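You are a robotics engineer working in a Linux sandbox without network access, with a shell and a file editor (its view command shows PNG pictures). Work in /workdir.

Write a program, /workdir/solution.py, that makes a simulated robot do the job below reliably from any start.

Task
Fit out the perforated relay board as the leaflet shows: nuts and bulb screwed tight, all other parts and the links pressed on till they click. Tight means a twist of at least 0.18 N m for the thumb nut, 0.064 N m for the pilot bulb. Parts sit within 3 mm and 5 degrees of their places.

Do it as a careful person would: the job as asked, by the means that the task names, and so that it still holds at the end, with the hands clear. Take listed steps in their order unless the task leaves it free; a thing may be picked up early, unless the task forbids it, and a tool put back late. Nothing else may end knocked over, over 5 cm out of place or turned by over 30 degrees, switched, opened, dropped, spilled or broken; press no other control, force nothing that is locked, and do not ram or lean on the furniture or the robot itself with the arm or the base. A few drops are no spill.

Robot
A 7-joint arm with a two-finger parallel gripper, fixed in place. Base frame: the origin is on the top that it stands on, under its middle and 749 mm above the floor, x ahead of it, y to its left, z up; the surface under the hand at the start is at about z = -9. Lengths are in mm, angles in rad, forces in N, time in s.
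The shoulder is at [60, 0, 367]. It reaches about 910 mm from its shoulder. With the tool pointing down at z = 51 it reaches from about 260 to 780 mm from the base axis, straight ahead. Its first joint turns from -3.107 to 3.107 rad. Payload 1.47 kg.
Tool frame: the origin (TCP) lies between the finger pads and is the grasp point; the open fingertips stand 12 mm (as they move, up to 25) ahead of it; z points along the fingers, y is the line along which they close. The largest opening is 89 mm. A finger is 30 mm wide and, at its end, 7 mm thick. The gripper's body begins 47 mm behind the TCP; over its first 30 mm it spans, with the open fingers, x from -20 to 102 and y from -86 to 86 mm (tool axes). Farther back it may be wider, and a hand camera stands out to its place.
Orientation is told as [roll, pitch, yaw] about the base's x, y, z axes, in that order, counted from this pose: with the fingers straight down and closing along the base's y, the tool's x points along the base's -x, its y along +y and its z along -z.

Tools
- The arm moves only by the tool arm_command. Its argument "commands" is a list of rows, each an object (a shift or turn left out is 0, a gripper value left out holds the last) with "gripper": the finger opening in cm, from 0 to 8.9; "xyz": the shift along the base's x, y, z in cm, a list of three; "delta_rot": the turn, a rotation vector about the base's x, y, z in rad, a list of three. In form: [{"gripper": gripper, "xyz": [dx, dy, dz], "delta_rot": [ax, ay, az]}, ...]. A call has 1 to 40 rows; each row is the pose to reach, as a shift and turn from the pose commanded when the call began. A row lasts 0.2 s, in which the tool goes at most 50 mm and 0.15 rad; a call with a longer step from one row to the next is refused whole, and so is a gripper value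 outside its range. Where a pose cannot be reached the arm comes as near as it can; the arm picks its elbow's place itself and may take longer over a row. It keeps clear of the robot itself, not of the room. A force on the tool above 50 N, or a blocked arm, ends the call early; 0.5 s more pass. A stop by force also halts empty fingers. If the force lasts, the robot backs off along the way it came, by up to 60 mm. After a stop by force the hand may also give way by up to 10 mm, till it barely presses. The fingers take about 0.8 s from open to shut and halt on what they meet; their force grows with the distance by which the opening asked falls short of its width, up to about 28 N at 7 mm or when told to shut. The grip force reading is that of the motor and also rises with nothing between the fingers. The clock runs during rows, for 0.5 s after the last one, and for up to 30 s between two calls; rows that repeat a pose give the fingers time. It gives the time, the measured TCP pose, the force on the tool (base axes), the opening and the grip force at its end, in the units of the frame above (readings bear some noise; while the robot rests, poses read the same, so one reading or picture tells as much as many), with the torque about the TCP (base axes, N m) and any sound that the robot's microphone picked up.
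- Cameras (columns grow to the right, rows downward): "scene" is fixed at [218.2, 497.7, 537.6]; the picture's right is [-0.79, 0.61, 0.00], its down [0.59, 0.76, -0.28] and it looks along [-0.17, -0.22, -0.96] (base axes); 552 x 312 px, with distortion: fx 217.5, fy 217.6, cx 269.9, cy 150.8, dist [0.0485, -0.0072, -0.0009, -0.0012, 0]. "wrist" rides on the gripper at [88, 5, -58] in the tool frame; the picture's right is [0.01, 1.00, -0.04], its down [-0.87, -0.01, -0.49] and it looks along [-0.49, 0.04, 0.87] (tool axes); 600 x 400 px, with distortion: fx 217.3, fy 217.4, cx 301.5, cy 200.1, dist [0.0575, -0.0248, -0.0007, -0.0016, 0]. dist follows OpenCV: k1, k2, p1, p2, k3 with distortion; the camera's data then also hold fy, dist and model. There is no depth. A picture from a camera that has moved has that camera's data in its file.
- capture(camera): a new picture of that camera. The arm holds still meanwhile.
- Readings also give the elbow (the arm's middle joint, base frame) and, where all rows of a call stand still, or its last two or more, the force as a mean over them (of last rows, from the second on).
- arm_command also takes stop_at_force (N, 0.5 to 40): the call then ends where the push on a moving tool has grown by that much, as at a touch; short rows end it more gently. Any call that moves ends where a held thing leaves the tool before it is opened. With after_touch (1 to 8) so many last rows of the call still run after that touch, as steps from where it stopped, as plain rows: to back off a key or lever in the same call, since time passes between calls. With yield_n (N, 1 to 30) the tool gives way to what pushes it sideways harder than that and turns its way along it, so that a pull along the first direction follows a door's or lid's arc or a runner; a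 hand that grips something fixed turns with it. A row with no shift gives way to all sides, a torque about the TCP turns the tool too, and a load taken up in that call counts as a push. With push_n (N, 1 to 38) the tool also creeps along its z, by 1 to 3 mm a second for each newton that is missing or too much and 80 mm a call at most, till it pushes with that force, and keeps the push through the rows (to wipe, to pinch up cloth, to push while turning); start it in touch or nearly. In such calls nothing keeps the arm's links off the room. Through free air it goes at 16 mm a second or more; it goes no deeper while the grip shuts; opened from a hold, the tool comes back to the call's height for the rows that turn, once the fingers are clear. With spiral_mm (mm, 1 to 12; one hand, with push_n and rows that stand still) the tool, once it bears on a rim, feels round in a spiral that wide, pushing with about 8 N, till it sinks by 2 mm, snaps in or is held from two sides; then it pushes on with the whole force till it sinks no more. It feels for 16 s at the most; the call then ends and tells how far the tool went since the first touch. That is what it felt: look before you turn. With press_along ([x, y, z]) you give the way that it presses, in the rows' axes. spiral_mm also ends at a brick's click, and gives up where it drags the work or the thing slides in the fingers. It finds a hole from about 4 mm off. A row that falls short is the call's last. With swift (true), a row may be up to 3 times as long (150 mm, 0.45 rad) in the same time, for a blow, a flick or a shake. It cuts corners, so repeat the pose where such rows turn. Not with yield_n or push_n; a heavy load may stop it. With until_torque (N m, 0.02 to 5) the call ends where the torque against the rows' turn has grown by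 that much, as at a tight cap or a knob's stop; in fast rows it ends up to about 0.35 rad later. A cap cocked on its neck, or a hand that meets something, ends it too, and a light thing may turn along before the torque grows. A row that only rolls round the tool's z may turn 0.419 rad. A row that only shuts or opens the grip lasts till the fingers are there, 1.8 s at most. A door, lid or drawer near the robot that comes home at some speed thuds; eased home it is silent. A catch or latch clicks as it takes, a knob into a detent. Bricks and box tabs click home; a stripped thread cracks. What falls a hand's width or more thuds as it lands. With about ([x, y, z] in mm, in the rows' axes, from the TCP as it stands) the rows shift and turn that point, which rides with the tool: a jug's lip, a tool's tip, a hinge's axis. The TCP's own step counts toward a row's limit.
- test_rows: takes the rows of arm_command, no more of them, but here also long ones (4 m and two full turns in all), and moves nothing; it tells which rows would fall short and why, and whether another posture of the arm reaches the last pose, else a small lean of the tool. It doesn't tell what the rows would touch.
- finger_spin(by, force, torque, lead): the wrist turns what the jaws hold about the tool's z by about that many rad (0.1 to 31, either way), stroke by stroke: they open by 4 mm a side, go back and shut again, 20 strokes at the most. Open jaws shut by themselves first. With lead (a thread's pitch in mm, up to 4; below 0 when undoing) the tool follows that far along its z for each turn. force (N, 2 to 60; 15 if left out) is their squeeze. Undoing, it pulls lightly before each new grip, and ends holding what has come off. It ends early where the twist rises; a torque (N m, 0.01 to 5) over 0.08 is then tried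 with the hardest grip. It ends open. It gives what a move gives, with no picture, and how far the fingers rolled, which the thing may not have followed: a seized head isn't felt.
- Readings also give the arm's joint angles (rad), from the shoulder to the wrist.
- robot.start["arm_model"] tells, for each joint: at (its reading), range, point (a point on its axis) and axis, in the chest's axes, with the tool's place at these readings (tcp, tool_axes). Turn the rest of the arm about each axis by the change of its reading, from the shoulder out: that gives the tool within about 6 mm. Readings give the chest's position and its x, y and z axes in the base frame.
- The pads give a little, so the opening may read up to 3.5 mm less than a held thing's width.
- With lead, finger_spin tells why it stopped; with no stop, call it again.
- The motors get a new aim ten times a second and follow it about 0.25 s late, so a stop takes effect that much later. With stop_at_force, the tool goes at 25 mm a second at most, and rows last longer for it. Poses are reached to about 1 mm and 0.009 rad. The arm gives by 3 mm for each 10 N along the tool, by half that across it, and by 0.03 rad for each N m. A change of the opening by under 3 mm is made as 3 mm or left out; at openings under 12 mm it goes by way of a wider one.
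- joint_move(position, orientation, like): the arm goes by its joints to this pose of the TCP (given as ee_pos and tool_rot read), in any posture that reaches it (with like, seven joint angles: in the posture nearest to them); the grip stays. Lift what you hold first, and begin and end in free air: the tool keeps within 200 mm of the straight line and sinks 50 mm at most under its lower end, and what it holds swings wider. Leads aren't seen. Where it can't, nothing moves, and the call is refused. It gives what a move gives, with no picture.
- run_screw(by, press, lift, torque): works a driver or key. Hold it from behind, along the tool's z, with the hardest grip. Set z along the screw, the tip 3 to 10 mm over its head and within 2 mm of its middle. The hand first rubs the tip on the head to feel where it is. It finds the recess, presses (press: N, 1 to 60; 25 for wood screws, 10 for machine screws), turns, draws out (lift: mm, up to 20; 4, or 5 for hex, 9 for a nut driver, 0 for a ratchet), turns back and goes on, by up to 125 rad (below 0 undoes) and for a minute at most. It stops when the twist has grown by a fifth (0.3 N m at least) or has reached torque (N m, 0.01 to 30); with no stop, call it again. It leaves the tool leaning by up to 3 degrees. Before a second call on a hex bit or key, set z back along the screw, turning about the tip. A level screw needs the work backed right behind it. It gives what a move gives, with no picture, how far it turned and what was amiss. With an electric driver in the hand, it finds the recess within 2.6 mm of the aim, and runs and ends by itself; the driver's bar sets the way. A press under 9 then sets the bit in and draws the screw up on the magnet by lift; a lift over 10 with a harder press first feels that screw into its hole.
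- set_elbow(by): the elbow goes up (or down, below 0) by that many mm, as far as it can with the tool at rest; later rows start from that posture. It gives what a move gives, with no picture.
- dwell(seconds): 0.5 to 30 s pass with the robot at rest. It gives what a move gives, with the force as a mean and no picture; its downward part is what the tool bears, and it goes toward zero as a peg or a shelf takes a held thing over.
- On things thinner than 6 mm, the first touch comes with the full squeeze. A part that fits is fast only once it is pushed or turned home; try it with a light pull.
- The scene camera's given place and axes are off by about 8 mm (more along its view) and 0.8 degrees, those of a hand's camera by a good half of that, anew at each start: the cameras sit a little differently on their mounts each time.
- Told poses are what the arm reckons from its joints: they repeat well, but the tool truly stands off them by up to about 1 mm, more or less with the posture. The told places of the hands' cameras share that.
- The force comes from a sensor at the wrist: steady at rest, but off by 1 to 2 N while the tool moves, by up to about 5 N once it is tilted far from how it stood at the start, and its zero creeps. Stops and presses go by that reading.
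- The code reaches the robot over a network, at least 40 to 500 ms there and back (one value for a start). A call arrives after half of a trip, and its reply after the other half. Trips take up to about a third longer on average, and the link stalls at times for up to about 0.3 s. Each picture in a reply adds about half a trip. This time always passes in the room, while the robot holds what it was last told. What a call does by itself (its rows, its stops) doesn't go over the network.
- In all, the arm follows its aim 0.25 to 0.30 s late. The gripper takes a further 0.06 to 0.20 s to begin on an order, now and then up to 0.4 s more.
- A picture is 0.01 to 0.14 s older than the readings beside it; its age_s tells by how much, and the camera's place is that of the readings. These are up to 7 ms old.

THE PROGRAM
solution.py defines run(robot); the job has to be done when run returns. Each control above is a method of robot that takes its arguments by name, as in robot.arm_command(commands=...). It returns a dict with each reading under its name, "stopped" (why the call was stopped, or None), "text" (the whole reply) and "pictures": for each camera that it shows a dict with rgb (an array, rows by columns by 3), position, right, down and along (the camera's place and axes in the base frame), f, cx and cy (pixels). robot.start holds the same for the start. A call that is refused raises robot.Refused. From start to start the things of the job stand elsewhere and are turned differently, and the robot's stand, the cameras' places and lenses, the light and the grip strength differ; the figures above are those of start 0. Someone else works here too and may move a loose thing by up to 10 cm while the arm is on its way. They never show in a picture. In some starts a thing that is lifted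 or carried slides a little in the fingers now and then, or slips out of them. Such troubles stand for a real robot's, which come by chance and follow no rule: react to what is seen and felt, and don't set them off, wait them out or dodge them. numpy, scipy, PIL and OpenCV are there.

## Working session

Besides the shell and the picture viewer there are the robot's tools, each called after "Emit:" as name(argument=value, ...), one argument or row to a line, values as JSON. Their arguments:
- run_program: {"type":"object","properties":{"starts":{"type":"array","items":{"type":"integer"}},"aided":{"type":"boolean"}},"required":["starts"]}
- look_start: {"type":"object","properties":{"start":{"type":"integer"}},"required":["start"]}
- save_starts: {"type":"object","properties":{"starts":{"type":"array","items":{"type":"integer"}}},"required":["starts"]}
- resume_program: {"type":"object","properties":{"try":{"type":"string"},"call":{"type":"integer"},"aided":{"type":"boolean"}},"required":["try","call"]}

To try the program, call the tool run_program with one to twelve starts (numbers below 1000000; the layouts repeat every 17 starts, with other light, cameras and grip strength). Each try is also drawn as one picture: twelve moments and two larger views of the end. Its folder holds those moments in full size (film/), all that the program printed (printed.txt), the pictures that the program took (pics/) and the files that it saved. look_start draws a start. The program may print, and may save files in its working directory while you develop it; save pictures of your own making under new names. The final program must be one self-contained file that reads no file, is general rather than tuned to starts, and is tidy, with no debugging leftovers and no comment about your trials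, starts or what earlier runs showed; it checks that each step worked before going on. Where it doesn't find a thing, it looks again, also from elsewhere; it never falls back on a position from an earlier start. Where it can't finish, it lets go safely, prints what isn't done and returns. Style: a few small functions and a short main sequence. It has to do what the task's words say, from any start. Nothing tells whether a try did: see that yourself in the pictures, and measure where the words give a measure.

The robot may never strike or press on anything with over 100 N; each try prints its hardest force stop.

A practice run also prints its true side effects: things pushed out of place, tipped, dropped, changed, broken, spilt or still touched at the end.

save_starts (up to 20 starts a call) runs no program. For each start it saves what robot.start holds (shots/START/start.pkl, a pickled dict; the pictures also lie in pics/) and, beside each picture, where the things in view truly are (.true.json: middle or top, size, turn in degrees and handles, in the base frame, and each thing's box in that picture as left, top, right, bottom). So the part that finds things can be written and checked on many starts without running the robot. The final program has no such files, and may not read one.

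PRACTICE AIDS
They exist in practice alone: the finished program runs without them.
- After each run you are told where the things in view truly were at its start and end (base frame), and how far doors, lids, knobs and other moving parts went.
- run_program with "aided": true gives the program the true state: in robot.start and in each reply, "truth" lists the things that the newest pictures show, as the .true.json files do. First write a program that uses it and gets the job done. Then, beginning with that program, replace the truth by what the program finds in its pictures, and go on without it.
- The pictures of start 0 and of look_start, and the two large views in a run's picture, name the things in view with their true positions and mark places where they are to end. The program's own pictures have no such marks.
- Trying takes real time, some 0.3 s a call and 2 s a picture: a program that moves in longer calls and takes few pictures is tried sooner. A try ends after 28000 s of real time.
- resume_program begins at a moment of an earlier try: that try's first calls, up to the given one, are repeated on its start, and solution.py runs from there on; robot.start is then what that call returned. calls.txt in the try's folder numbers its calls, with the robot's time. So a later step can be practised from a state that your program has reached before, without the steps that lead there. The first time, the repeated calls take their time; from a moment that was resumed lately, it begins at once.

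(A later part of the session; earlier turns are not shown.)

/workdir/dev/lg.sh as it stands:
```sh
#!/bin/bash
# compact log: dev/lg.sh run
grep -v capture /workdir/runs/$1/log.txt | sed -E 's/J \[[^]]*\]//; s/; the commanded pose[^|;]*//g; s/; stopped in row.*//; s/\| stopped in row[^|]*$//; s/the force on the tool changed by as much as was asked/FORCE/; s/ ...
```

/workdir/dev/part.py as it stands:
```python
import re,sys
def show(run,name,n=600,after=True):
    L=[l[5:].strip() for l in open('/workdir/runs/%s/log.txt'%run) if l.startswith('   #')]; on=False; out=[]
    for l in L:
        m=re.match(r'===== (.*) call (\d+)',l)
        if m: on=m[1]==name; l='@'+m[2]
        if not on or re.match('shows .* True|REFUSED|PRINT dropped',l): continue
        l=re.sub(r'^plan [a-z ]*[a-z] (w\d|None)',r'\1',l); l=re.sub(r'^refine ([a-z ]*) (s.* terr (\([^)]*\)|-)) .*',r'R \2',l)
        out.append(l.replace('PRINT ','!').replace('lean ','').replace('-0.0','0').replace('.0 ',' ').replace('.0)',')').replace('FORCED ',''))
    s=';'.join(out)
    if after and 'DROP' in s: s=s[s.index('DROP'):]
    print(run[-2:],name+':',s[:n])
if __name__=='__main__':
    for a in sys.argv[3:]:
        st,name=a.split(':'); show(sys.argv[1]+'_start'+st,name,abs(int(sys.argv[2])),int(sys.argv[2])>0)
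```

Emit:
run_program(
  starts=[85,86,87,88,89,90,91,92,94,97,98,101],
  aided=true,
)

```text
start 85: the program ran to its end; ended at 2639 s after 1397 calls; force stops 0; side effects: none; picture: runs/023_start85/film.png
truly, at the start (base frame, mm): mounting rail middle [355.0, 71.0, 10.0], turned 31.0 degrees; thumb nut middle [190.0, -78.0, 1.0], turned -41.0 degrees; thumb nut middle [321.0, -63.0, 1.0], turned -89.0 degrees; grey overload relay middle [151.0, 584.0, 35.0], turned 131.0 degrees; red dial cover middle [259.0, 592.0, -3.0], turned -76.0 degrees; blue terminal link middle [-32.0, 507.0, 19.0], turned -59.0 degrees; red terminal link middle [8.0, 440.0, 19.0], turned -59.0 degrees; blue overload relay middle [207.0, 536.0, 35.0], turned 108.0 degrees; white dial cover middle [77.0, 656.0, -3.0], turned -45.0 degrees; yellow terminal link middle [-12.0, 474.0, 19.0], turned -59.0 degrees; green terminal link middle [29.0, 407.0, 19.0], turned -59.0 degrees; grey terminal block middle [353.0, 13.0, 14.0], turned -40.0 degrees; blue terminal block middle [426.0, -126.0, 14.0], turned -46.0 degrees; green terminal block middle [409.0, -53.0, 14.0], turned -56.0 degrees; safety breaker middle [106.0, 432.0, 9.0], turned -50.0 degrees; surface switch middle [67.0, 490.0, 3.0], turned -60.0 degrees
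truly, at the end (base frame, mm): mounting rail middle [268.0, 269.0, 15.0], turned -59.0 degrees; thumb nut middle [340.0, 151.0, 19.0], turned 58.0 degrees; grey overload relay middle [230.0, 348.0, 53.0], turned -59.0 degrees; red dial cover middle [227.0, 361.0, 97.0], turned 162.0 degrees; red terminal link middle [33.0, 450.0, -7.0], turned 36.0 degrees; blue overload relay middle [268.0, 286.0, 53.0], turned -59.0 degrees; white dial cover middle [264.0, 299.0, 97.0], turned -95.0 degrees; yellow terminal link middle [257.0, 279.0, 102.0], turned -59.0 degrees; green terminal link middle [244.0, 262.0, 62.0], turned -59.0 degrees; grey terminal block middle [290.0, 234.0, 32.0], turned 121.0 degrees; blue terminal block middle [306.0, 207.0, 32.0], turned -59.0 degrees; green terminal block middle [322.0, 181.0, 32.0], turned 121.0 degrees; safety breaker middle [143.0, 249.0, 26.0], turned -59.0 degrees; surface switch middle [183.0, 182.0, 19.0], turned -59.0 degrees; fuse base middle [104.0, 313.0, 19.0], turned -59.0 degrees; fuse carrier middle [104.0, 313.0, 34.0], turned -58.0 degrees
Not done: left nut, red link

start 86: the program ran to its end; ended at 3088 s after 1516 calls; force stops 0; side effects: none; picture: runs/023_start86/film.png
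truly, at the start (base frame, mm): mounting rail middle [484.0, 52.0, 14.0], turned 64.0 degrees; thumb nut middle [349.0, -111.0, 8.0], turned 5.0 degrees; thumb nut middle [495.0, -118.0, 8.0], turned -62.0 degrees; grey overload relay middle [199.0, 419.0, 43.0], turned -38.0 degrees; red dial cover middle [206.0, 506.0, 4.0], turned -70.0 degrees; blue terminal link middle [-33.0, 344.0, 27.0], turned -39.0 degrees; red terminal link middle [29.0, 294.0, 27.0], turned -39.0 degrees; blue overload relay middle [128.0, 486.0, 43.0], turned -50.0 degrees; white dial cover middle [117.0, 549.0, 4.0], turned -26.0 degrees; yellow terminal link middle [-2.0, 319.0, 27.0], turned -39.0 degrees; green terminal link middle [61.0, 269.0, 27.0], turned -39.0 degrees; grey terminal block middle [540.0, 29.0, 22.0], turned -26.0 degrees; blue terminal block middle [578.0, 23.0, 22.0], turned -20.0 degrees; green terminal block middle [625.0, -93.0, 22.0], turned -21.0 degrees; safety breaker middle [148.0, 310.0, 17.0], turned -41.0 degrees; surface switch middle [72.0, 388.0, 10.0], turned -57.0 degrees
truly, at the end (base frame, mm): mounting rail middle [333.0, 226.0, 22.0], turned -39.0 degrees; thumb nut middle [444.0, 137.0, 26.0], turned -106.0 degrees; thumb nut middle [221.0, 314.0, 26.0], turned -111.0 degrees; grey overload relay middle [269.0, 288.0, 61.0], turned -39.0 degrees; red dial cover middle [260.0, 299.0, 107.0], turned -70.0 degrees; blue terminal link middle [260.0, 277.0, 112.0], turned -39.0 degrees; red terminal link middle [241.0, 267.0, 70.0], turned -39.0 degrees; blue overload relay middle [326.0, 241.0, 61.0], turned -39.0 degrees; white dial cover middle [318.0, 253.0, 107.0], turned -65.0 degrees; yellow terminal link middle [317.0, 231.0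, 112.0], turned -38.0 degrees; green terminal link middle [312.0, 210.0, 70.0], turned 141.0 degrees; grey terminal block middle [366.0, 199.0, 40.0], turned -39.0 degrees; blue terminal block middle [390.0, 180.0, 40.0], turned -39.0 degrees; green terminal block middle [415.0, 160.0, 40.0], turned -39.0 degrees; safety breaker middle [220.0, 162.0, 34.0], turned -39.0 degrees; surface switch middle [282.0, 112.0, 27.0], turned -39.0 degrees
Not done: fuse base, fuse carrier

start 87: the program ran to its end; ended at 2225 s after 1178 calls; force stops 0; side effects: none; picture: runs/023_start87/film.png
truly, at the start (base frame, mm): mounting rail middle [345.0, -314.0, 10.0], turned -6.0 degrees; thumb nut middle [353.0, 254.0, 0.0], turned -70.0 degrees; grey overload relay middle [457.0, 219.0, 34.0], turned 89.0 degrees; blue overload relay middle [443.0, 131.0, 34.0], turned 99.0 degrees; grey terminal block middle [297.0, -388.0, 14.0], turned -55.0 degrees; blue terminal block middle [297.0, -510.0, 14.0], turned -48.0 degrees; green terminal block middle [339.0, -418.0, 14.0], turned -79.0 degrees; safety breaker middle [434.0, -396.0, 9.0], turned 4.0 degrees; surface switch middle [290.0, 204.0, 2.0], turned -79.0 degrees; fuse base middle [274.0, 302.0, 1.0], turned -97.0 degrees; fuse carrier middle [393.0, -479.0, 15.0], turned -88.0 degrees; batten lampholder middle [330.0, 143.0, 7.0], turned -73.0 degrees; pilot bulb middle [449.0, -478.0, 26.0], turned -88.0 degrees; relay board leaflet middle [600.0, -66.0, 115.0], turned -90.0 degrees
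truly, at the end (base frame, mm): mounting rail middle [357.0, -96.0, 14.0], turned -88.0 degrees; thumb nut middle [353.0, 43.0, 18.0], turned -176.0 degrees; thumb nut middle [362.0, -234.0, 18.0], turned 1.0 degrees; grey overload relay middle [363.0, -10.0, 52.0], turned -89.0 degrees; red dial cover middle [366.0, 4.0, 96.0], turned -129.0 degrees; blue terminal link middle [349.0, -10.0, 101.0], turned -87.0 degrees; red terminal link middle [330.0, -2.0, 61.0], turned -88.0 degrees; blue overload relay middle [365.0, -81.0, 52.0], turned -87.0 degrees; white dial cover middle [368.0, -68.0, 96.0], turned -58.0 degrees; yellow terminal link middle [352.0, -82.0, 101.0], turned -87.0 degrees; green terminal link middle [333.0, -91.0, 61.0], turned -87.0 degrees; grey terminal block middle [359.0, -137.0, 31.0], turned -88.0 degrees; blue terminal block middle [360.0, -167.0, 31.0], turned -88.0 degrees; green terminal block middle [361.0, -198.0, 31.0], turned -88.0 degrees; safety breaker middle [239.0, -52.0, 25.0], turned -88.0 degrees; surface switch middle [242.0, -130.0, 18.0], turned -88.0 degrees
All parts are fitted.

start 88: the program ran to its end; ended at 2571 s after 1259 calls; force stops 0; side effects: none; picture: runs/023_start88/film.png
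truly, at the start (base frame, mm): mounting rail middle [330.0, 91.0, 7.0], turned 36.0 degrees; thumb nut middle [310.0, -85.0, 1.0], turned -73.0 degrees; grey overload relay middle [221.0, 589.0, 34.0], turned -66.0 degrees; red dial cover middle [129.0, 688.0, -3.0], turned -31.0 degrees; blue terminal link middle [-23.0, 524.0, 19.0], turned -60.0 degrees; red terminal link middle [15.0, 459.0, 19.0], turned -60.0 degrees; blue overload relay middle [221.0, 487.0, 34.0], turned -43.0 degrees; white dial cover middle [24.0, 520.0, -3.0], turned -53.0 degrees; yellow terminal link middle [-4.0, 492.0, 19.0], turned -60.0 degrees; green terminal link middle [34.0, 427.0, 19.0], turned -60.0 degrees; grey terminal block middle [364.0, 47.0, 14.0], turned -42.0 degrees; blue terminal block middle [435.0, -79.0, 14.0], turned 124.0 degrees; green terminal block middle [414.0, -34.0, 14.0], turned 94.0 degrees; safety breaker middle [128.0, 419.0, 9.0], turned -66.0 degrees; surface switch middle [70.0, 478.0, 3.0], turned -72.0 degrees; fuse base middle [21.0, 609.0, 2.0], turned -40.0 degrees
truly, at the end (base frame, mm): mounting rail middle [269.0, 281.0, 14.0], turned -60.0 degrees; thumb nut middle [202.0, 397.0, 18.0], turned 54.0 degrees; thumb nut middle [336.0, 166.0, 18.0], turned -56.0 degrees; grey overload relay middle [235.0, 357.0, 51.0], turned -60.0 degrees; red dial cover middle [231.0, 370.0, 93.0], turned -90.0 degrees; blue terminal link middle [224.0, 350.0, 98.0], turned -60.0 degrees; red terminal link middle [203.0, 348.0, 60.0], turned -60.0 degrees; blue overload relay middle [269.0, 297.0, 51.0], turned -60.0 degrees; white dial cover middle [266.0, 310.0, 93.0], turned -58.0 degrees; yellow terminal link middle [258.0, 290.0, 98.0], turned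 -58.0 degrees; green terminal link middle [246.0, 274.0, 59.0], turned -59.0 degrees; grey terminal block middle [289.0, 247.0, 31.0], turned 121.0 degrees; blue terminal block middle [304.0, 221.0, 31.0], turned -60.0 degrees; green terminal block middle [319.0, 196.0, 31.0], turned 120.0 degrees; safety breaker middle [149.0, 264.0, 25.0], turned -60.0 degrees; surface switch middle [187.0, 199.0, 19.0], turned -60.0 degrees
All parts are fitted.

start 89: the program ran to its end; ended at 2515 s after 1170 calls; force stops 0; side effects: none; picture: runs/023_start89/film.png
truly, at the start (base frame, mm): mounting rail middle [375.0, -249.0, 17.0], turned 10.0 degrees; thumb nut middle [189.0, -226.0, 7.0], turned -76.0 degrees; grey overload relay middle [353.0, 180.0, 41.0], turned -85.0 degrees; red dial cover middle [404.0, 368.0, 3.0], turned -82.0 degrees; blue terminal link middle [173.0, 297.0, 25.0], turned -80.0 degrees; red terminal link middle [186.0, 222.0, 25.0], turned -80.0 degrees; blue overload relay middle [387.0, 284.0, 41.0], turned -101.0 degrees; white dial cover middle [332.0, 389.0, 3.0], turned -93.0 degrees; yellow terminal link middle [180.0, 259.0, 25.0], turned -80.0 degrees; green terminal link middle [193.0, 184.0, 25.0], turned -80.0 degrees; grey terminal block middle [342.0, -370.0, 20.0], turned 99.0 degrees; blue terminal block middle [330.0, -331.0, 20.0], turned 111.0 degrees; green terminal block middle [423.0, -448.0, 20.0], turned -118.0 degrees; safety breaker middle [253.0, 176.0, 15.0], turned -73.0 degrees; surface switch middle [439.0, -319.0, 9.0], turned -2.0 degrees; fuse base middle [190.0, 356.0, 8.0], turned -104.0 degrees
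truly, at the end (base frame, mm): mounting rail middle [365.0, -33.0, 21.0], turned -80.0 degrees; thumb nut middle [388.0, -166.0, 24.0], turned -117.0 degrees; grey overload relay middle [358.0, 52.0, 58.0], turned -80.0 degrees; red dial cover middle [359.0, 65.0, 101.0], turned -120.0 degrees; blue terminal link middle [345.0, 50.0, 106.0], turned -80.0 degrees; blue overload relay middle [370.0, -17.0, 58.0], turned -80.0 degrees; white dial cover middle [372.0, -4.0, 101.0], turned -145.0 degrees; yellow terminal link middle [357.0, -19.0, 106.0], turned -81.0 degrees; green terminal link middle [340.0, -31.0, 66.0], turned -80.0 degrees; grey terminal block middle [372.0, -72.0, 37.0], turned 101.0 degrees; blue terminal block middle [377.0, -102.0, 37.0], turned 100.0 degrees; green terminal block middle [382.0, -131.0, 37.0], turned -80.0 degrees; safety breaker middle [244.0, -6.0, 32.0], turned -80.0 degrees; surface switch middle [257.0, -82.0, 25.0], turned -80.0 degrees; fuse base middle [232.0, 65.0, 25.0], turned -80.0 degrees; fuse carrier middle [232.0, 65.0, 39.0], turned 100.0 degrees
All parts are fitted.

start 90: the program ran to its end; ended at 2075 s after 1096 calls; force stops 0; side effects: none; picture: runs/023_start90/film.png
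truly, at the start (base frame, mm): mounting rail middle [289.0, -512.0, 10.0], turned -3.0 degrees; grey overload relay middle [412.0, 17.0, 36.0], turned -62.0 degrees; red dial cover middle [393.0, 115.0, -3.0], turned -94.0 degrees; blue terminal link middle [212.0, 28.0, 20.0], turned -93.0 degrees; red terminal link middle [210.0, -13.0, 20.0], turned -93.0 degrees; blue overload relay middle [422.0, -72.0, 36.0], turned -83.0 degrees; white dial cover middle [486.0, 84.0, -3.0], turned -102.0 degrees; yellow terminal link middle [214.0, 68.0, 20.0], turned -93.0 degrees; green terminal link middle [208.0, -53.0, 20.0], turned -93.0 degrees; grey terminal block middle [276.0, -639.0, 15.0], turned 93.0 degrees; blue terminal block middle [159.0, -690.0, 15.0], turned 77.0 degrees; green terminal block middle [239.0, -594.0, 15.0], turned -78.0 degrees; safety breaker middle [354.0, -617.0, 10.0], turned 162.0 degrees; surface switch middle [291.0, 5.0, 3.0], turned -119.0 degrees; fuse base middle [282.0, 94.0, 2.0], turned -110.0 degrees; fuse carrier middle [332.0, -684.0, 16.0], turned -93.0 degrees
truly, at the end (base frame, mm): mounting rail middle [330.0, -300.0, 15.0], turned -93.0 degrees; thumb nut middle [338.0, -156.0, 19.0], turned -174.0 degrees; thumb nut middle [323.0, -442.0, 19.0], turned 162.0 degrees; grey overload relay middle [343.0, -211.0, 54.0], turned -93.0 degrees; red dial cover middle [348.0, -197.0, 100.0], turned -126.0 degrees; blue terminal link middle [329.0, -210.0, 105.0], turned -94.0 degrees; red terminal link middle [310.0, -201.0, 64.0], turned 87.0 degrees; blue overload relay middle [339.0, -285.0, 54.0], turned -93.0 degrees; white dial cover middle [344.0, -271.0, 100.0], turned -117.0 degrees; yellow terminal link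 middle [325.0, -284.0, 105.0], turned -94.0 degrees; green terminal link middle [305.0, -292.0, 63.0], turned 87.0 degrees; grey terminal block middle [328.0, -342.0, 33.0], turned 88.0 degrees; blue terminal block middle [327.0, -374.0, 33.0], turned 88.0 degrees; green terminal block middle [325.0, -406.0, 33.0], turned -92.0 degrees; safety breaker middle [212.0, -244.0, 27.0], turned -93.0 degrees; surface switch middle [208.0, -324.0, 20.0], turned -93.0 degrees
All parts are fitted.

start 91: the program ran to its end; ended at 2027 s after 1078 calls; force stops 0; side effects: none; picture: runs/023_start91/film.png
truly, at the start (base frame, mm): mounting rail middle [283.0, -459.0, 14.0], turned -19.0 degrees; thumb nut middle [88.0, -408.0, 4.0], turned -118.0 degrees; thumb nut middle [134.0, -573.0, 4.0], turned -100.0 degrees; grey overload relay middle [444.0, 42.0, 37.0], turned 98.0 degrees; red dial cover middle [359.0, 142.0, 1.0], turned -117.0 degrees; blue terminal link middle [238.0, 125.0, 22.0], turned -97.0 degrees; red terminal link middle [230.0, 51.0, 22.0], turned -97.0 degrees; blue overload relay middle [420.0, -54.0, 37.0], turned 107.0 degrees; white dial cover middle [489.0, 105.0, 1.0], turned -116.0 degrees; yellow terminal link middle [234.0, 88.0, 22.0], turned -97.0 degrees; green terminal link middle [225.0, 15.0, 22.0], turned -97.0 degrees; grey terminal block middle [100.0, -496.0, 17.0], turned -101.0 degrees; blue terminal block middle [254.0, -518.0, 17.0], turned -133.0 degrees; green terminal block middle [187.0, -658.0, 17.0], turned -142.0 degrees; safety breaker middle [287.0, -31.0, 12.0], turned -86.0 degrees; surface switch middle [354.0, 66.0, 6.0], turned -103.0 degrees
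truly, at the end (base frame, mm): mounting rail middle [326.0, -244.0, 17.0], turned -97.0 degrees; thumb nut middle [310.0, -374.0, 21.0], turned -17.0 degrees; thumb nut middle [341.0, -113.0, 21.0], turned 34.0 degrees; grey overload relay middle [343.0, -164.0, 53.0], turned -98.0 degrees; red dial cover middle [349.0, -152.0, 95.0], turned -117.0 degrees; blue terminal link middle [331.0, -162.0, 100.0], turned -97.0 degrees; red terminal link middle [313.0, -152.0, 62.0], turned -98.0 degrees; blue overload relay middle [335.0, -231.0, 53.0], turned -97.0 degrees; white dial cover middle [340.0, -219.0, 95.0], turned -142.0 degrees; yellow terminal link middle [322.0, -230.0, 100.0], turned 83.0 degrees; green terminal link middle [303.0, -235.0, 62.0], turned 83.0 degrees; grey terminal block middle [321.0, -283.0, 33.0], turned -97.0 degrees; blue terminal block middle [317.0, -312.0, 33.0], turned -97.0 degrees; green terminal block middle [314.0, -340.0, 33.0], turned -97.0 degrees; safety breaker middle [221.0, -186.0, 28.0], turned -97.0 degrees; surface switch middle [212.0, -259.0, 22.0], turned -97.0 degrees
All parts are fitted.

start 92: the program ran to its end; ended at 2398 s after 1028 calls; force stops 0; side effects: none; picture: runs/023_start92/film.png
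truly, at the start (base frame, mm): mounting rail middle [142.0, -378.0, 14.0], turned -39.0 degrees; thumb nut middle [3.0, -172.0, 4.0], turned 173.0 degrees; thumb nut middle [-1.0, -411.0, 4.0], turned -148.0 degrees; grey overload relay middle [491.0, -34.0, 38.0], turned 48.0 degrees; red dial cover middle [552.0, 31.0, 1.0], turned -101.0 degrees; blue terminal link middle [417.0, 135.0, 23.0], turned -129.0 degrees; red terminal link middle [369.0, 75.0, 23.0], turned -129.0 degrees; blue overload relay middle [463.0, -105.0, 38.0], turned 51.0 degrees; white dial cover middle [521.0, 143.0, 1.0], turned -174.0 degrees; yellow terminal link middle [393.0, 105.0, 23.0], turned -129.0 degrees; green terminal link middle [346.0, 46.0, 23.0], turned -129.0 degrees; grey terminal block middle [93.0, -402.0, 18.0], turned -148.0 degrees; blue terminal block middle [65.0, -453.0, 18.0], turned -105.0 degrees; safety breaker middle [408.0, 22.0, 13.0], turned -105.0 degrees; surface switch middle [348.0, -15.0, 6.0], turned -120.0 degrees; fuse base middle [473.0, 75.0, 6.0], turned -131.0 degrees
truly, at the end (base frame, mm): mounting rail middle [297.0, -227.0, 18.0], turned -129.0 degrees; thumb nut middle [381.0, -121.0, 22.0], turned 164.0 degrees; thumb nut middle [213.0, -332.0, 22.0], turned 153.0 degrees; grey overload relay middle [356.0, -166.0, 55.0], turned -129.0 degrees; red dial cover middle [367.0, -159.0, 98.0], turned -141.0 degrees; blue terminal link middle [345.0, -158.0, 103.0], turned -128.0 degrees; red terminal link middle [335.0, -140.0, 64.0], turned -129.0 degrees; blue overload relay middle [312.0, -221.0, 55.0], turned -129.0 degrees; white dial cover middle [323.0, -213.0, 98.0], turned 121.0 degrees; yellow terminal link middle [301.0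, -213.0, 103.0], turned -129.0 degrees; green terminal link middle [282.0, -207.0, 63.0], turned -129.0 degrees; grey terminal block middle [272.0, -258.0, 35.0], turned -128.0 degrees; blue terminal block middle [253.0, -281.0, 35.0], turned -128.0 degrees; green terminal block middle [234.0, -305.0, 35.0], turned -128.0 degrees; safety breaker middle [237.0, -120.0, 29.0], turned -129.0 degrees; surface switch middle [189.0, -179.0, 22.0], turned -129.0 degrees
All parts are fitted.

start 94: the program did not end by itself; ended at 100 s after 68 calls; force stops 0; side effects: none; picture: runs/023_start94/film.png
truly, at the start (base frame, mm): mounting rail middle [307.0, -252.0, 12.0], turned -6.0 degrees; grey overload relay middle [507.0, 282.0, 35.0], turned -99.0 degrees; red dial cover middle [305.0, 382.0, -2.0], turned -84.0 degrees; blue terminal link middle [264.0, 326.0, 20.0], turned -94.0 degrees; red terminal link middle [259.0, 250.0, 20.0], turned -94.0 degrees; blue overload relay middle [459.0, 192.0, 35.0], turned -98.0 degrees; white dial cover middle [368.0, 383.0, -2.0], turned -122.0 degrees; yellow terminal link middle [261.0, 288.0, 20.0], turned -94.0 degrees; green terminal link middle [256.0, 212.0, 20.0], turned -94.0 degrees; grey terminal block middle [271.0, -346.0, 15.0], turned 49.0 degrees; blue terminal block middle [320.0, -299.0, 15.0], turned 94.0 degrees; green terminal block middle [292.0, -438.0, 15.0], turned -40.0 degrees; safety breaker middle [324.0, 189.0, 10.0], turned -88.0 degrees; surface switch middle [314.0, 258.0, 4.0], turned -75.0 degrees; fuse base middle [409.0, 269.0, 3.0], turned -85.0 degrees; fuse carrier middle [372.0, -425.0, 16.0], turned -94.0 degrees
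truly, at the end (base frame, mm): mounting rail middle [307.0, -252.0, 12.0], turned -6.0 degrees; thumb nut middle [94.0, -247.0, 2.0], turned -67.0 degrees; thumb nut middle [131.0, -404.0, 2.0], turned -101.0 degrees; grey overload relay middle [507.0, 282.0, 35.0], turned -99.0 degrees; red dial cover middle [305.0, 382.0, -2.0], turned -84.0 degrees; blue overload relay middle [459.0, 192.0, 35.0], turned -98.0 degrees; white dial cover middle [368.0, 383.0, -2.0], turned -122.0 degrees; grey terminal block middle [271.0, -346.0, 15.0], turned 49.0 degrees; blue terminal block middle [320.0, -299.0, 15.0], turned 94.0 degrees; green terminal block middle [292.0, -438.0, 15.0], turned -40.0 degrees; safety breaker middle [324.0, 189.0, 10.0], turned -88.0 degrees; surface switch middle [314.0, 258.0, 4.0], turned -75.0 degrees; fuse base middle [409.0, 269.0, 3.0], turned -85.0 degrees; fuse carrier middle [372.0, -425.0, 16.0], turned -94.0 degrees; batten lampholder middle [433.0, -346.0, 9.0], turned -96.0 degrees; pilot bulb middle [426.0, -429.0, 27.0], turned -94.0 degrees

start 97: the program ran to its end; ended at 1972 s after 1054 calls; force stops 0; side effects: none; picture: runs/023_start97/film.png
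truly, at the start (base frame, mm): mounting rail middle [227.0, -287.0, 15.0], turned -30.0 degrees; grey overload relay middle [490.0, 60.0, 38.0], turned -126.0 degrees; blue terminal link middle [423.0, 258.0, 23.0], turned -120.0 degrees; red terminal link middle [386.0, 194.0, 23.0], turned -120.0 degrees; blue overload relay middle [578.0, 144.0, 38.0], turned -137.0 degrees; white dial cover middle [663.0, 155.0, 2.0], turned -84.0 degrees; yellow terminal link middle [405.0, 226.0, 23.0], turned -120.0 degrees; green terminal link middle [367.0, 162.0, 23.0], turned -120.0 degrees; grey terminal block middle [194.0, -325.0, 19.0], turned -146.0 degrees; blue terminal block middle [138.0, -357.0, 19.0], turned -91.0 degrees; safety breaker middle [459.0, 201.0, 14.0], turned 142.0 degrees; surface switch middle [292.0, -419.0, 8.0], turned 147.0 degrees; fuse base middle [494.0, 277.0, 7.0], turned -132.0 degrees; fuse carrier middle [188.0, -462.0, 20.0], turned -120.0 degrees; batten lampholder middle [395.0, 95.0, 12.0], turned -125.0 degrees; pilot bulb middle [233.0, -488.0, 30.0], turned -120.0 degrees
truly, at the end (base frame, mm): mounting rail middle [357.0, -114.0, 19.0], turned -120.0 degrees; thumb nut middle [291.0, -228.0, 23.0], turned -112.0 degrees; thumb nut middle [423.0, -1.0, 23.0], turned -49.0 degrees; grey overload relay middle [404.0, -48.0, 55.0], turned -120.0 degrees; red dial cover middle [414.0, -39.0, 96.0], turned 154.0 degrees; blue terminal link middle [393.0, -42.0, 101.0], turned -120.0 degrees; red terminal link middle [381.0, -26.0, 63.0], turned -120.0 degrees; blue overload relay middle [370.0, -107.0, 55.0], turned -120.0 degrees; white dial cover middle [380.0, -97.0, 97.0], turned -127.0 degrees; yellow terminal link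 middle [359.0, -100.0, 101.0], turned -120.0 degrees; green terminal link middle [339.0, -98.0, 63.0], turned -119.0 degrees; grey terminal block middle [337.0, -148.0, 35.0], turned 60.0 degrees; blue terminal block middle [322.0, -173.0, 35.0], turned -119.0 degrees; green terminal block middle [308.0, -198.0, 35.0], turned -120.0 degrees; safety breaker middle [284.0, -20.0, 30.0], turned -120.0 degrees; surface switch middle [247.0, -84.0, 23.0], turned -120.0 degrees
All parts are fitted.

start 98: the program ran to its end; ended at 2210 s after 1078 calls; force stops 0; side effects: none; picture: runs/023_start98/film.png
truly, at the start (base frame, mm): mounting rail middle [269.0, -365.0, 12.0], turned -11.0 degrees; grey overload relay middle [423.0, 73.0, 37.0], turned -108.0 degrees; red dial cover middle [329.0, 290.0, -1.0], turned -100.0 degrees; red terminal link middle [258.0, 141.0, 21.0], turned -101.0 degrees; blue overload relay middle [476.0, 130.0, 37.0], turned -108.0 degrees; yellow terminal link middle [265.0, 179.0, 21.0], turned -101.0 degrees; green terminal link middle [251.0, 103.0, 21.0], turned -101.0 degrees; grey terminal block middle [237.0, -417.0, 16.0], turned -106.0 degrees; blue terminal block middle [278.0, -483.0, 16.0], turned -100.0 degrees; safety breaker middle [312.0, 61.0, 11.0], turned -82.0 degrees; surface switch middle [348.0, 116.0, 5.0], turned -96.0 degrees; fuse base middle [381.0, 247.0, 4.0], turned -116.0 degrees; fuse carrier middle [289.0, -542.0, 17.0], turned -101.0 degrees; batten lampholder middle [378.0, -450.0, 10.0], turned -88.0 degrees; pilot bulb middle [343.0, -552.0, 28.0], turned -101.0 degrees; relay board leaflet middle [576.0, -210.0, 131.0], turned -100.0 degrees
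truly, at the end (base frame, mm): mounting rail middle [337.0, -159.0, 16.0], turned -101.0 degrees; thumb nut middle [311.0, -294.0, 20.0], turned 48.0 degrees; grey overload relay middle [361.0, -77.0, 54.0], turned -101.0 degrees; red dial cover middle [367.0, -64.0, 98.0], turned -161.0 degrees; blue terminal link middle [348.0, -74.0, 103.0], turned -102.0 degrees; blue overload relay middle [347.0, -147.0, 54.0], turned -101.0 degrees; white dial cover middle [353.0, -134.0, 98.0], turned -174.0 degrees; yellow terminal link middle [334.0, -144.0, 103.0], turned -100.0 degrees; green terminal link middle [314.0, -148.0, 63.0], turned -101.0 degrees; grey terminal block middle [329.0, -199.0, 33.0], turned -101.0 degrees; blue terminal block middle [323.0, -229.0, 33.0], turned -100.0 degrees; green terminal block middle [318.0, -259.0, 33.0], turned -101.0 degrees; safety breaker middle [231.0, -92.0, 27.0], turned -101.0 degrees; surface switch middle [217.0, -168.0, 21.0], turned -101.0 degrees; fuse base middle [245.0, -20.0, 20.0], turned 79.0 degrees; fuse carrier middle [245.0, -20.0, 35.0], turned 80.0 degrees
All parts are fitted.

start 101: the program ran to its end; ended at 2094 s after 1063 calls; force stops 0; side effects: none; picture: runs/023_start101/film.png
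truly, at the start (base frame, mm): mounting rail middle [307.0, -441.0, 9.0], turned -7.0 degrees; thumb nut middle [97.0, -395.0, 0.0], turned -134.0 degrees; thumb nut middle [300.0, -616.0, 0.0], turned -115.0 degrees; grey overload relay middle [434.0, -21.0, 35.0], turned -93.0 degrees; red dial cover middle [414.0, 181.0, -4.0], turned -71.0 degrees; blue overload relay middle [469.0, 95.0, 35.0], turned -66.0 degrees; white dial cover middle [532.0, 81.0, -4.0], turned -104.0 degrees; grey terminal block middle [301.0, -503.0, 14.0], turned -115.0 degrees; blue terminal block middle [236.0, -613.0, 14.0], turned -64.0 degrees; green terminal block middle [302.0, -561.0, 14.0], turned -111.0 degrees; safety breaker middle [469.0, -532.0, 9.0], turned 23.0 degrees; surface switch middle [326.0, 92.0, 2.0], turned -115.0 degrees; fuse base middle [320.0, 166.0, 1.0], turned -104.0 degrees; fuse carrier middle [370.0, -611.0, 15.0], turned -92.0 degrees; batten lampholder middle [339.0, -15.0, 7.0], turned -75.0 degrees; pilot bulb middle [427.0, -614.0, 26.0], turned -92.0 degrees
truly, at the end (base frame, mm): mounting rail middle [362.0, -227.0, 14.0], turned -92.0 degrees; thumb nut middle [357.0, -368.0, 18.0], turned -18.0 degrees; grey overload relay middle [374.0, -138.0, 53.0], turned -92.0 degrees; red dial cover middle [379.0, -125.0, 98.0], turned -103.0 degrees; blue terminal link middle [360.0, -138.0, 103.0], turned -92.0 degrees; red terminal link middle [341.0, -129.0, 62.0], turned -91.0 degrees; blue overload relay middle [371.0, -212.0, 53.0], turned -92.0 degrees; white dial cover middle [376.0, -198.0, 98.0], turned -109.0 degrees; yellow terminal link middle [357.0, -212.0, 103.0], turned 90.0 degrees; grey terminal block middle [361.0,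 -269.0, 32.0], turned -92.0 degrees; blue terminal block middle [360.0, -300.0, 32.0], turned -92.0 degrees; green terminal block middle [359.0, -332.0, 32.0], turned -92.0 degrees; safety breaker middle [244.0, -173.0, 26.0], turned -92.0 degrees; surface switch middle [241.0, -253.0, 19.0], turned -92.0 degrees; fuse base middle [247.0, -97.0, 18.0], turned 88.0 degrees; fuse carrier middle [247.0, -97.0, 33.0], turned -91.0 degrees
All parts are fitted.
```

```bash
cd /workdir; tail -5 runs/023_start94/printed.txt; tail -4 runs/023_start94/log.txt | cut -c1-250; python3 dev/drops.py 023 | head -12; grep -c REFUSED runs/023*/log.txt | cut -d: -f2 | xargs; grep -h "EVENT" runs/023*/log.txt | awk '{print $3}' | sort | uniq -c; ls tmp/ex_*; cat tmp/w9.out
```

```text
   # refine green block s0.80 q0.72 d0.6 terr (0.6 -0.4 -0.4 0.5 0.0) (292.5 -437.4 -6.8)
   # refine blue block s0.77 q0.81 d1.4 terr (0.4 -0.3 -0.4 0.5 0.0) (320.4 -298.6 -6.9)
   # refine grey block s0.82 q0.67 d1.2 terr (0.6 -0.2 -0.4 0.6 0.0) (271.2 -345.5 -6.8)
   # refine fuse base s0.57 q0.73 d1.2 terr (-0.2 0.1 -0.3 -0.6 0.0) (408.9 268.8 -7.1)
101 ok:  | 
85 ok:  | !left nut(ND) not in the fin*2,no way to hold*6 | !red link slipped out of*1,no way to hold*7 | fuse carrier slipped out of*1
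86 ok:  | red cover not go on*1,slipped out of*1 | !fuse base(ND) not get there *8
87 ok:  | grey block slipped out of*1 | white cover slipped out of*1
88 ok:  | left nut not go on*1,slipped out of*4,not in the fin*2
89 ok:  | fuse base(ND) something is i*2 | fuse carrier(ND) not go on*1
90 ok:  | 
91 ok:  | 
92 ok:  | 
94 ok:  | 
97 ok:  | 
98 ok:  | 
0 0 0 0 0 0 0 0 0 0 0 0
     15 left
      1 out
     12 pop
tmp/ex_022_start68.pkl
tmp/ex_022_start69.pkl
tmp/ex_022_start70.pkl
tmp/ex_022_start71.pkl
tmp/ex_022_start72.pkl
tmp/ex_022_start74.pkl
tmp/ex_022_start75.pkl
tmp/ex_022_start76.pkl
tmp/ex_022_start78.pkl
```

```bash
cd /workdir && ls runs/023_start94 | grep -v "^v0" | head; cat runs/023_start94/printed.txt | tail; tail -3 runs/023_start94/calls.txt | cut -c1-300; grep '#' runs/023_start94/log.txt | cut -c1-100 | head -20; python3 dev/part.py 023 -1100 "85:left nut" "85:red link" "86:fuse base" "88:left nut" "89:fuse base" "89:fuse carrier" "86:red cover"
```

```text
calls.txt
film
film.png
log.txt
pics
printed.txt
solution.py
66 98.7 s capture
67 100.3 s joint_move
68 100.4 s capture
   # size 0.9984511557013089 f 192.1
   # refine blue relay s0.58 q0.48 d0.8 terr (0.4 0.9 -0.1 0.0 0.0) (450.7 193.5 -7.4)
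   # refine grey relay s0.53 q0.57 d1.6 terr (0.3 0.4 0.0 -0.0 0.0) (499.3 283.5 -7.5)
   # refine rail s0.88 q0.66 d2.3 terr (0.3 -0.3 -0.6 0.0 0.0) (307.3 -251.9 5.9)
   # refine breaker s0.84 q0.77 d0.8 terr (0.3 -0.2 -0.4 -0.3 0.0) (324.2 189.3 -6.9)
   # refine lampholder s0.81 q0.85 d1.3 terr (-0.1 -0.2 0.3 -1.0 0.0) (433.3 -346.1 -6.9)
   # refine switch s0.90 q0.82 d0.9 terr (-0.5 -0.1 0.0 -0.5 0.0) (314.1 257.5 -6.7)
   # refine green block s0.80 q0.72 d0.6 terr (0.6 -0.4 -0.4 0.5 0.0) (292.5 -437.4 -6.8)
   # refine blue block s0.77 q0.81 d1.4 terr (0.4 -0.3 -0.4 0.5 0.0) (320.4 -298.6 -6.9)
   # refine grey block s0.82 q0.67 d1.2 terr (0.6 -0.2 -0.4 0.6 0.0) (271.2 -345.5 -6.8)
   # refine fuse base s0.57 q0.73 d1.2 terr (-0.2 0.1 -0.3 -0.6 0.0) (408.9 268.8 -7.1)
85 left nut: @114;R s0.89 q0.72 d1.5 terr (-0.5 -1 0.7 0 0);w26 18 18 o2 s4.5;!it is not in the fingers as it should be;@133;X q0.36 t54 (-7.7 2.4 -0.9 0 49);X q0.43 t180 (128 -27.5 -0.4 0 0);X q0.62 t9 (133.7 -10.6 -5 0 0);w26 6 12 o5 s7.0;!it is not in the fingers as it should be;@172;X q0.49 t50 (-0.3 -0.1 0.4 0 49);None;None;None;None 8s;!there is no way to hold it;@189;X q0.52 t51 (-0.3 0.3 0.4 0 49);None;None;None;None 8s;!there is no way to hold it;@204;X q0.45 t50 (-0.2 0.2 0.9 0 49);None;None;None;None;!there is no way to hold it;@219;X q0.49 t51 (-0.4 0.2 0.1 0 49);None;None;None;None;!there is no way to hold it;@234;X q0.49 t50 (-0.3 0 0.6 0 49);None;None;None;None;!there is no way to hold it;@249;X q0.47 t50 (-0.2 0.2 0.3 0 49);None;None;None;None;!there is no way to hold it
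85 red link: @774;R s0.79 q0.78 d1.4 terr (0.4 -0.6 -1.2 0.7 0);w21 1 0 o8 s4.5;EVENT left the tool 795;!it has slipped out of the fingers;seated grey relay q0.54 off (0.1 0.8 0) terr (-0.6 -0.4 -0.1 0.1 0);@803;X q0.59 t90 (-0.3 -1.1 -1.2 0.1 90);None;None;None;None;!there is no way to hold it;seated grey relay q0.54 off (0.3 0.8 -0.1) terr (-0.7 -0.5 -0.1 0.1 0);@828;X q0.60 t90 (-0.3 -0.8 -1.3 -0.2 90);None;None;None;None;!there is no way to hold it;seated grey relay q0.54 off (0.3 0.5 -0.2) terr (-0.8 -0.3 -0.1 0 0);@854;X q0.61 t90 (-0.6 -0.9 -1.3 -0.1 90);None;None;None;None;!there is no way to hold it;seated grey relay q0.54 off (0.1 0.7 -0.2) terr (-0.7 -0.4 -0.1 0.1 0);@880;X q0.60 t90 (-0.5 -0.6 -1.3 -0.4 90);None;None;None;None;!there is no way to hold it;seated grey relay q0.55 off (0.1 0.8 0) terr (-0.7 -0.4 -0.1 0.2 0);@906;X q0.62 t90 (-0.3 -0.9 -1.2 0 90);None;None;None;None;!there is no way to hold it;seated grey relay q0.56 off (0.2 0.8 -0.1) terr (-0.7 -0.5 -0.1 0.2 0);@932;X q0.61 t90 (-0.3 -0.9 -1.3 -0.1 90);None;None;None;None;!there is no way to hold it;seated grey relay q0
86 fuse base: @865;R s0.69 q0.72 d1.7 terr (-0.1 0.6 -0.8 0 0);w27 12 12 o18 s7 11s;!the arm did not get there (stopped in row 1: the force on the tool changed by as much as was asked; the commanded pose now lies on the row's line, as far along as the tool got);SETDOWN;t -16.3 (-256.1 55.3) o1;@915;X q0.75 t0 (-0.4 0.2 -0.8 -0.3 0);w27 12 12 o18 s7 14s;!the arm did not get there (stopped in row 1: the force on the tool changed by as much as was asked; the commanded pose now lies on the row's line, as far along as the tool got);SETDOWN;t -15.6 (-256.3 55.3) o1;@975;X q0.75 t0 (-0.1 0.3 -0.9 0.2 0);w27 12 12 o18 s7 16s;!the arm did not get there (stopped in row 1: the force on the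 tool changed by as much as was asked; the commanded pose now lies on the row's line, as far along as the tool got);SETDOWN;t -15.3 (-255.9 55.3) o1;@1035;X q0.76 t0 (0.1 -0.4 -0.8 -0.2 0);w27 12 12 o18 s7 16s;!the arm did not get there (stopped in row 1: the force on the tool changed by as much as was asked; the commanded pose now lies on the row's line, as far along as the tool got);SETDOWN;t -16.1 (-255.2 55.3) o1;@1095;
88 left nut: @108;R s1.00 q0.76 d1.4 terr (-0.6 -0.4 1.1 0 0);w25 0 0 o4 s7.0;t 11.7 (-0.1 0.8) o0;slide 0 (-0.3 -0.3 -0.8 0 0);p9/2 11.9 (-0.3 0.2) o0;spiral OUT 4.2 (-1.9 0.9) o0;!it does not go on;SETDOWN;EVENT left the tool 150;!it has slipped out of the fingers;@152;X q0.72 t10 (-0.3 0.2 1.1 0 0);w25 5 6 o2 s7.0;EVENT left the tool 179;!it has slipped out of the fingers;@181;X q0.74 t9 (0 0.2 0.8 0 0);w25 3 6 o2 s7.0;EVENT left the tool 209;!it is not in the fingers as it should be;@211;X q0.74 t10 (-0.1 0.1 1.2 0 0);w25 4 6 o2 s7.0;EVENT left the tool 240;!it has slipped out of the fingers;@242;X q0.74 t10 (0.1 0.1 0.5 0 0);w25 5 6 o2 s7.0;EVENT left the tool 271;!it has slipped out of the fingers;@273;X q0.74 t9 (0 0.1 0.8 0 0);w25 3 6 o2 s7.0;EVENT left the tool 299;!it is not in the fingers as it should be;@301;X q0.75 t9 (0.1 0.2 0.9 0 0);w25 3 6 o2 s7.0;t 14.6 (0.1 0.6) o0;slide 0 (0.6 0.1 1.1 0 9);p9/2 14.6 (0.6 0.7) o0;spiral SANK 7.4 (-1.4 0.4) o0;spin 19;spin 19;spin 6 the twist at t;seated left nut q0.72 off (-1.3 0.9 -0.4) terr (-0.3 -0.9 0.5 0 0)
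89 fuse base: @743;R s0.62 q0.68 d1.4 terr (0.1 -0.5 -1 -0.4 0);w25 12 12 o3 s7 9s;!something is in the fingers' way;@759;X q0.69 t0 (-0.1 -0.4 -0.7 -0.1 0);w25 12 12 o3 s7 13s;!something is in the fingers' way;@784;X q0.69 t0 (0.1 -0.3 -0.7 -0.2 0);w56 24 24 o2 s7 16s;t 1.6 (-0.1 -0.2) o1;p6/0 0.7 (0 -0.2) o0;seated fuse base q0.59 off (0.1 0.8 1.1) terr (-0.3 -0.4 0.5 -0.1 0)
89 fuse carrier: @1023;R s0.82 q0.79 d0.4 terr (0.2 -0.4 -1.3 0.3 0);w20 12 12 o0 s7 12s;t 9.3 (0 0.2) o1;slide 0 (-0.5 0.4 1.2 0 1);p22/4 9.3 (0.5 0) o1;spiral OUT 7.9 (2.3 -9.4) o1;!it does not go on;SETDOWN;t -18.1 (503.3 139) o1;seated fuse base q0.59 off (0.2 0.6 0.6) terr (-0.4 -0.2 0.5 0 0);@1096;X q0.85 t1 (0.2 0.4 -1.2 0 0);w36 18 18 o15 s7 13s;t 8.5 (-0.1 0.1) o1;slide 0 (-0.7 0.5 0.7 -0.2 1);p24/4 8.3 (-0.1 -0.5) o1;EVENT pop 1148;spiral SANK 4.9 (-1.4 -1.8) o2;p14/2 0.5 (-0.8 -1.5) o0;seated fuse carrier q0.80 off (-0.6 -1.2 0.8) terr (-0.1 0.4 0.1 0.1 2);!All parts are fitted.;===== FINAL rai(1.1 0.2 0.2 0 0) lefnut(0.4 0.8 0 0 0) rignut(0.7 -0.1 0.1 0 0) grerel(0.3 0.4 0.3 0 0) blurel(0.2 0.3 0.3 0 0) greblo(0.6 0.4 -0.4 1 0) blublo(0.9 0.1 -0.3 0 0) greblo(0.3 0 -0.3 0 0) redcov(0.9 -0.3 -0.3 0 0) whicov(0.9 0.6 -0.3 0 0) blulin(0 0.2 0.2 0 0) yellin(-0.1 0.1 0.3 -1 0) redlin(0.6 0.4 -1.2 0 0) grelin(0.8 0.4 -1.1 0 0) fusbas(-0.2 0.4 0.5 0 0) bre(-0.4 0 0.6 0 0) swi(0.6 -0.4 0.3 0 0) lam- bul- fuscar(-0.2 0.4 0.1 0 2)
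86 red cover: @454;R s1.00 q0.76 d1 terr (-0.1 -0.6 -0.8 0 0);w17 0 0 o0 s7.0;t 4.6 (-0.1 0.5) o1;slide 0 (0.2 0.1 0.3 0 1);p9/3 4.6 (-0.1 0.5) o1;spiral OUT 2 (0.8 -0.4) o1;!it does not go on;SETDOWN;t -101.9 (-171.7 128.1) o1;seated grey relay q0.52 off (0 -1.4 0.2) terr (-0.9 0 0.8 0.1 1);@519;X q0.81 t0 (-0.1 -0.3 -0.8 0 0);w17 0 1 o0 s7.0;EVENT left the tool 552;!it has slipped out of the fingers;seated grey relay q0.50 off (-0.1 -1.5 0.3) terr (-0.8 0.1 0.8 0.1 1);@561;X q0.86 t0 (0.1 0.1 -0.4 0 0);w17 6 6 o7 s4.5;t 2.1 (-0.2 1.1) o1;PRESS_ON red cover;w0 1 1 o0 s7.0;t o1;p24/1 o0;seated red cover q0.64 off (-0.1 1.8 -0.9) terr (-0.5 0.1 0.1 0 0);seated blue relay q0.51 off (-0.1 0.6 -0.1) terr (-1 0.2 -0.1 0 0)
```

```bash
cd /workdir && free -m | head -2; cat /sys/fs/cgroup/memory.max /sys/fs/cgroup/memory.events 2>/dev/null | xargs; nproc; for d in runs/023_start* runs/022_start6*; do awk -v d=${d##*start} '$1+0>0 && $2+0>0 {g=$2-p; if(p&&g>m){m=g;c=$1}; p=$2} END{printf "%s:%d@%d(%d) ", d,m,c,p}' $d/log.txt; done; echo; cat dev/rg.sh; bash dev/rg.sh 023_start88 168 179 | cut -c1-190;  bash dev/rg.sh 023_start88 204 209 | cut -c1-190; grep -h "left the tool" runs/023_start88/log.txt | grep -v '#' | cut -c1-60
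```

```text
               total        used        free      shared  buff/cache   available
Mem:            3984         552        2443          13        1260        3432

2
101:724@73(2502) 85:599@71(3233) 86:710@71(3482) 87:707@70(2695) 88:714@73(2897) 89:692@72(2944) 90:699@73(2567) 91:729@75(2517) 92:714@70(2701) 94:7@29(83) 97:713@70(2502) 98:720@70(2682) 68:834@70(14524) 69:853@66(13899) 
#!/bin/bash
# dev/rg.sh RUN FROM TO : compact raw log of a range of calls
bash /workdir/dev/lg.sh $1 | awk -v a=$2 -v b=$3 '$1 ~ /^[0-9]+$/ {n=$1} n>=a && n<=b' | sed -E 's/;? ?stops so far: [0-9]+, the hardest at [0-9]+ N//; s/ like=\[[^]]*\]//; s/\[ ?-?0\. +-?0\. +-?0\.\] //; s/\| \| *$//; s/orientation=//; s/position=//; s/\(the readings are from after the stop\)//; s/stop_at_force/saf/; s/^([0-9]+) [0-9.]+ /\1 /' | cut -c1-${4:-210}
169 joint_m [216.12 395.47 71.21] [-0. 0. -0.11] -> [216.9 395.3 70.9] [-0.002 0.003 -0.11] F [0.0 -0.1 -0.5] [0.03 0.01 -0.01] g 0.0 22.8 
 # X q0.72 t10 (-0.3 0.2 1.1 0.0 0.0)
 # plan left nut w25 lean 5 6 o2 s7.0
171 n1 [0. 0. 3.8] -> [216.5 395.0 75.3] [-0.002 0.003 -0.112] F [0.1 0.3 -0.3] [-0.04 0.02 -0.01] g 0.0 22.6 
172 joint_m [203.31 398.82 91.27] [ 0.07 -0.05 -2.89] -> [204.0 398.7 90.8] [0.065 -0.049 -2.891] F [0.3 0.4 -0.2] [-0.06 0.06 -0.01] g 0.0 22.7 
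173 n2 [ 0. -0. -0.] g3.88 saf=10 -> [203.9 398.9 90.8] [0.065 -0.049 -2.889] F [0.3 0.2 -0.3] [-0.03 0.06 -0.01] g 38.9 0.1 
 # shows left nut True q0.72 d0.7 (-0.3 0.2 1.1 0.0 0.0)
175 n3 [ 0. 0. -22.] -> [203.6 398.9 69.3] [0.065 -0.049 -2.889] F [0.6 0.3 -0.3] [-0.06 0.08 -0.03] g 38.9 0.1 
176 n9 [ 0. 0. -20.9] saf=5 -> [203.5 398.6 48.0] [0.065 -0.049 -2.889] F [0.1 0.5 -0.1] [-0.08 0.02 0.0] g 38.9 0.1 
177 n1 [ 0. -0. -0.] g0.0 -> [203.5 398.7 48.1] [0.063 -0.049 -2.888] F [0.1 0.2 0.2] [0.04 0.08 0.0] g 24.5 28.4 
178 n3 [ 0. 0. 16.] -> [202.4 398.5 55.0] [0.063 -0.051 -2.887] F [-0.3 8.1 -13.8] [0.27 0.09 -0.04] g 23.8 26.7 
179 n1 [ 0. 0. 10.4] -> [203.8 398.4 66.4] [0.068 -0.05 -2.891] F [0.7 0.0 -0.6] [0.0 0.11 -0.02] g 0.0 23.0 | row 1: the held thing left the tool
 # EVENT left the tool 179
 # PRINT it has slipped out of the fingers
204 n2 [ 0. -0. -0.] g3.88 saf=10 -> [203.2 398.8 91.0] [0.047 -0.036 -2.815] F [0.5 0.5 -0.3] [-0.07 0.08 -0.01] g 38.9 0.0 
 # shows left nut True q0.73 d0.2 (0.0 0.2 0.8 0.0 0.0)
206 n3 [ 0. 0. -22.] -> [203.1 398.3 68.8] [0.047 -0.036 -2.815] F [0.3 0.5 -0.5] [-0.08 0.06 -0.01] g 38.9 0.1 
207 n9 [ 0. 0. -19.8] saf=5 -> [203.3 398.6 48.9] [0.047 -0.036 -2.815] F [0.5 0.2 -0.5] [-0.03 0.05 -0.01] g 38.9 0.0 
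208 n1 [ 0. -0. -0.] g0.0 -> [203.3 398.4 49.0] [0.045 -0.037 -2.815] F [0.8 -0.4 -0.4] [0.02 0.08 0.0] g 24.5 28.0 
209 n2 [ 0. 0. 16.] -> [203.0 398.1 64.9] [0.049 -0.037 -2.815] F [0.9 0.5 -0.3] [-0.07 0.15 -0.02] g 0.0 22.2 | row 2: the held thing left the tool
 # EVENT left the tool 209
 # PRINT it is not in the fingers as it should be
150 940 281.0 arm_com n1 [-0. 0. 10.8] [ 0. 0. -0.] g-1 -> [
179 990 339.1 arm_com n1 [ 0. 0. 10.4] [ 0. -0. -0.] g-1 -> 
209 1049 400.6 arm_com n2 [ 0. 0. 16.] [ 0. -0. -0.] g-1 -> 
240 1107 462.1 arm_com n1 [ 0. 0. 10.5] [ 0. 0. -0.] g-1 -> 
271 1151 520.1 arm_com n1 [-0. 0. 10.] [-0. 0. 0.] g-1 -> [2
299 1194 575.5 arm_com n2 [ 0. 0. 16.] [0. 0. 0.] g-1 -> [20
1179 2785 2420.7 arm_com n5 [ 0. 0. 36.2] [ 0. -0. 0.] g-1 -
```

```bash
cd /workdir && dmesg 2>/dev/null | tail -3; for s in 88 86 89; do grep -h -A1 "spiral_mm" runs/023_start$s/log.txt | grep -v '^--' | sed -E 's/ arm_com.*->//; s/J \[[^]]*\]//; s/mean force.*//' | cut -c1-330; done; echo; grep -h "spiral_mm" runs/0{19,22,23}_start*/log.txt | sed -E 's/^[^|]*\| //; s/\|.*//; s/[-0-9.]+/N/g' | sort | uniq -c | sort -rn | cut -c1-260
```

```text
143 931 272.9 [203.6 401.6 47.3] [0.005 -0.002 -1.833] F [6.5 -7.7 11.0] [-0.23 -0.03 0.04] g 24.1 28.1  |  | 
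   # spiral OUT 4.2 (-1.9 0.9) o0
338 1268 653.2 [200.4 396.5 50.4] [0.003 0.073 -2.876] F [0.6 0.7 0.7] [-0.06 0.07 -0.04] g 24.1 27.8  | stopped in row 8: it sank and bears again, or is held from two sides; the commanded pose is now the measured one | 
   # spiral SANK 7.4 (-1.4 0.4) o0
546 1761 1335.0 [290.5 245.8 53.7] [-0.004 0.014 -1.033] F [-1.2 0.7 1.1] [-0.1 0.07 -0.04] g 47.5 27.1  | stopped in row 8: it sank and bears again, or is held from two sides; the commanded pose is now the measured one | 
   # spiral SANK 5.2 (1.4 0.7) o1
495 1601 1134.0 [260.8 298.9 131.7] [-0.004 0.004 -2.238] F [-0.6 0.9 8.3] [0.22 0.01 0.02] g 16.4 27.5  |  | 
   # spiral OUT 2.0 (0.8 -0.4) o1
1062 2770 2314.0 [223.7 60.7 72.9] [-0.002 0.208 0.195] F [0.3 0.8 0.6] [-0.08 0.0 0.04] g 19.8 27.8  |  | 
   # spiral OUT 7.9 (2.3 -9.4) o1
1148 2920 2481.5 [227.6 80.6 71.1] [0.014 -0.337 -1.405] F [0.4 -0.5 2.3] [0.0 -0.06 0.05] g 35.8 27.7  | stopped in row 8: it sank and bears again, or is held from two sides; the commanded pose is now the measured one | 
   # EVENT pop 1148

     34  
     18 stopped in row N: it sank and bears again, or is held from two sides; the commanded pose is now the measured one 
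      1 stopped in row N: the force on the tool passed its limit at N N (the readings are from after the stop); the commanded pose is now the measured one 
```

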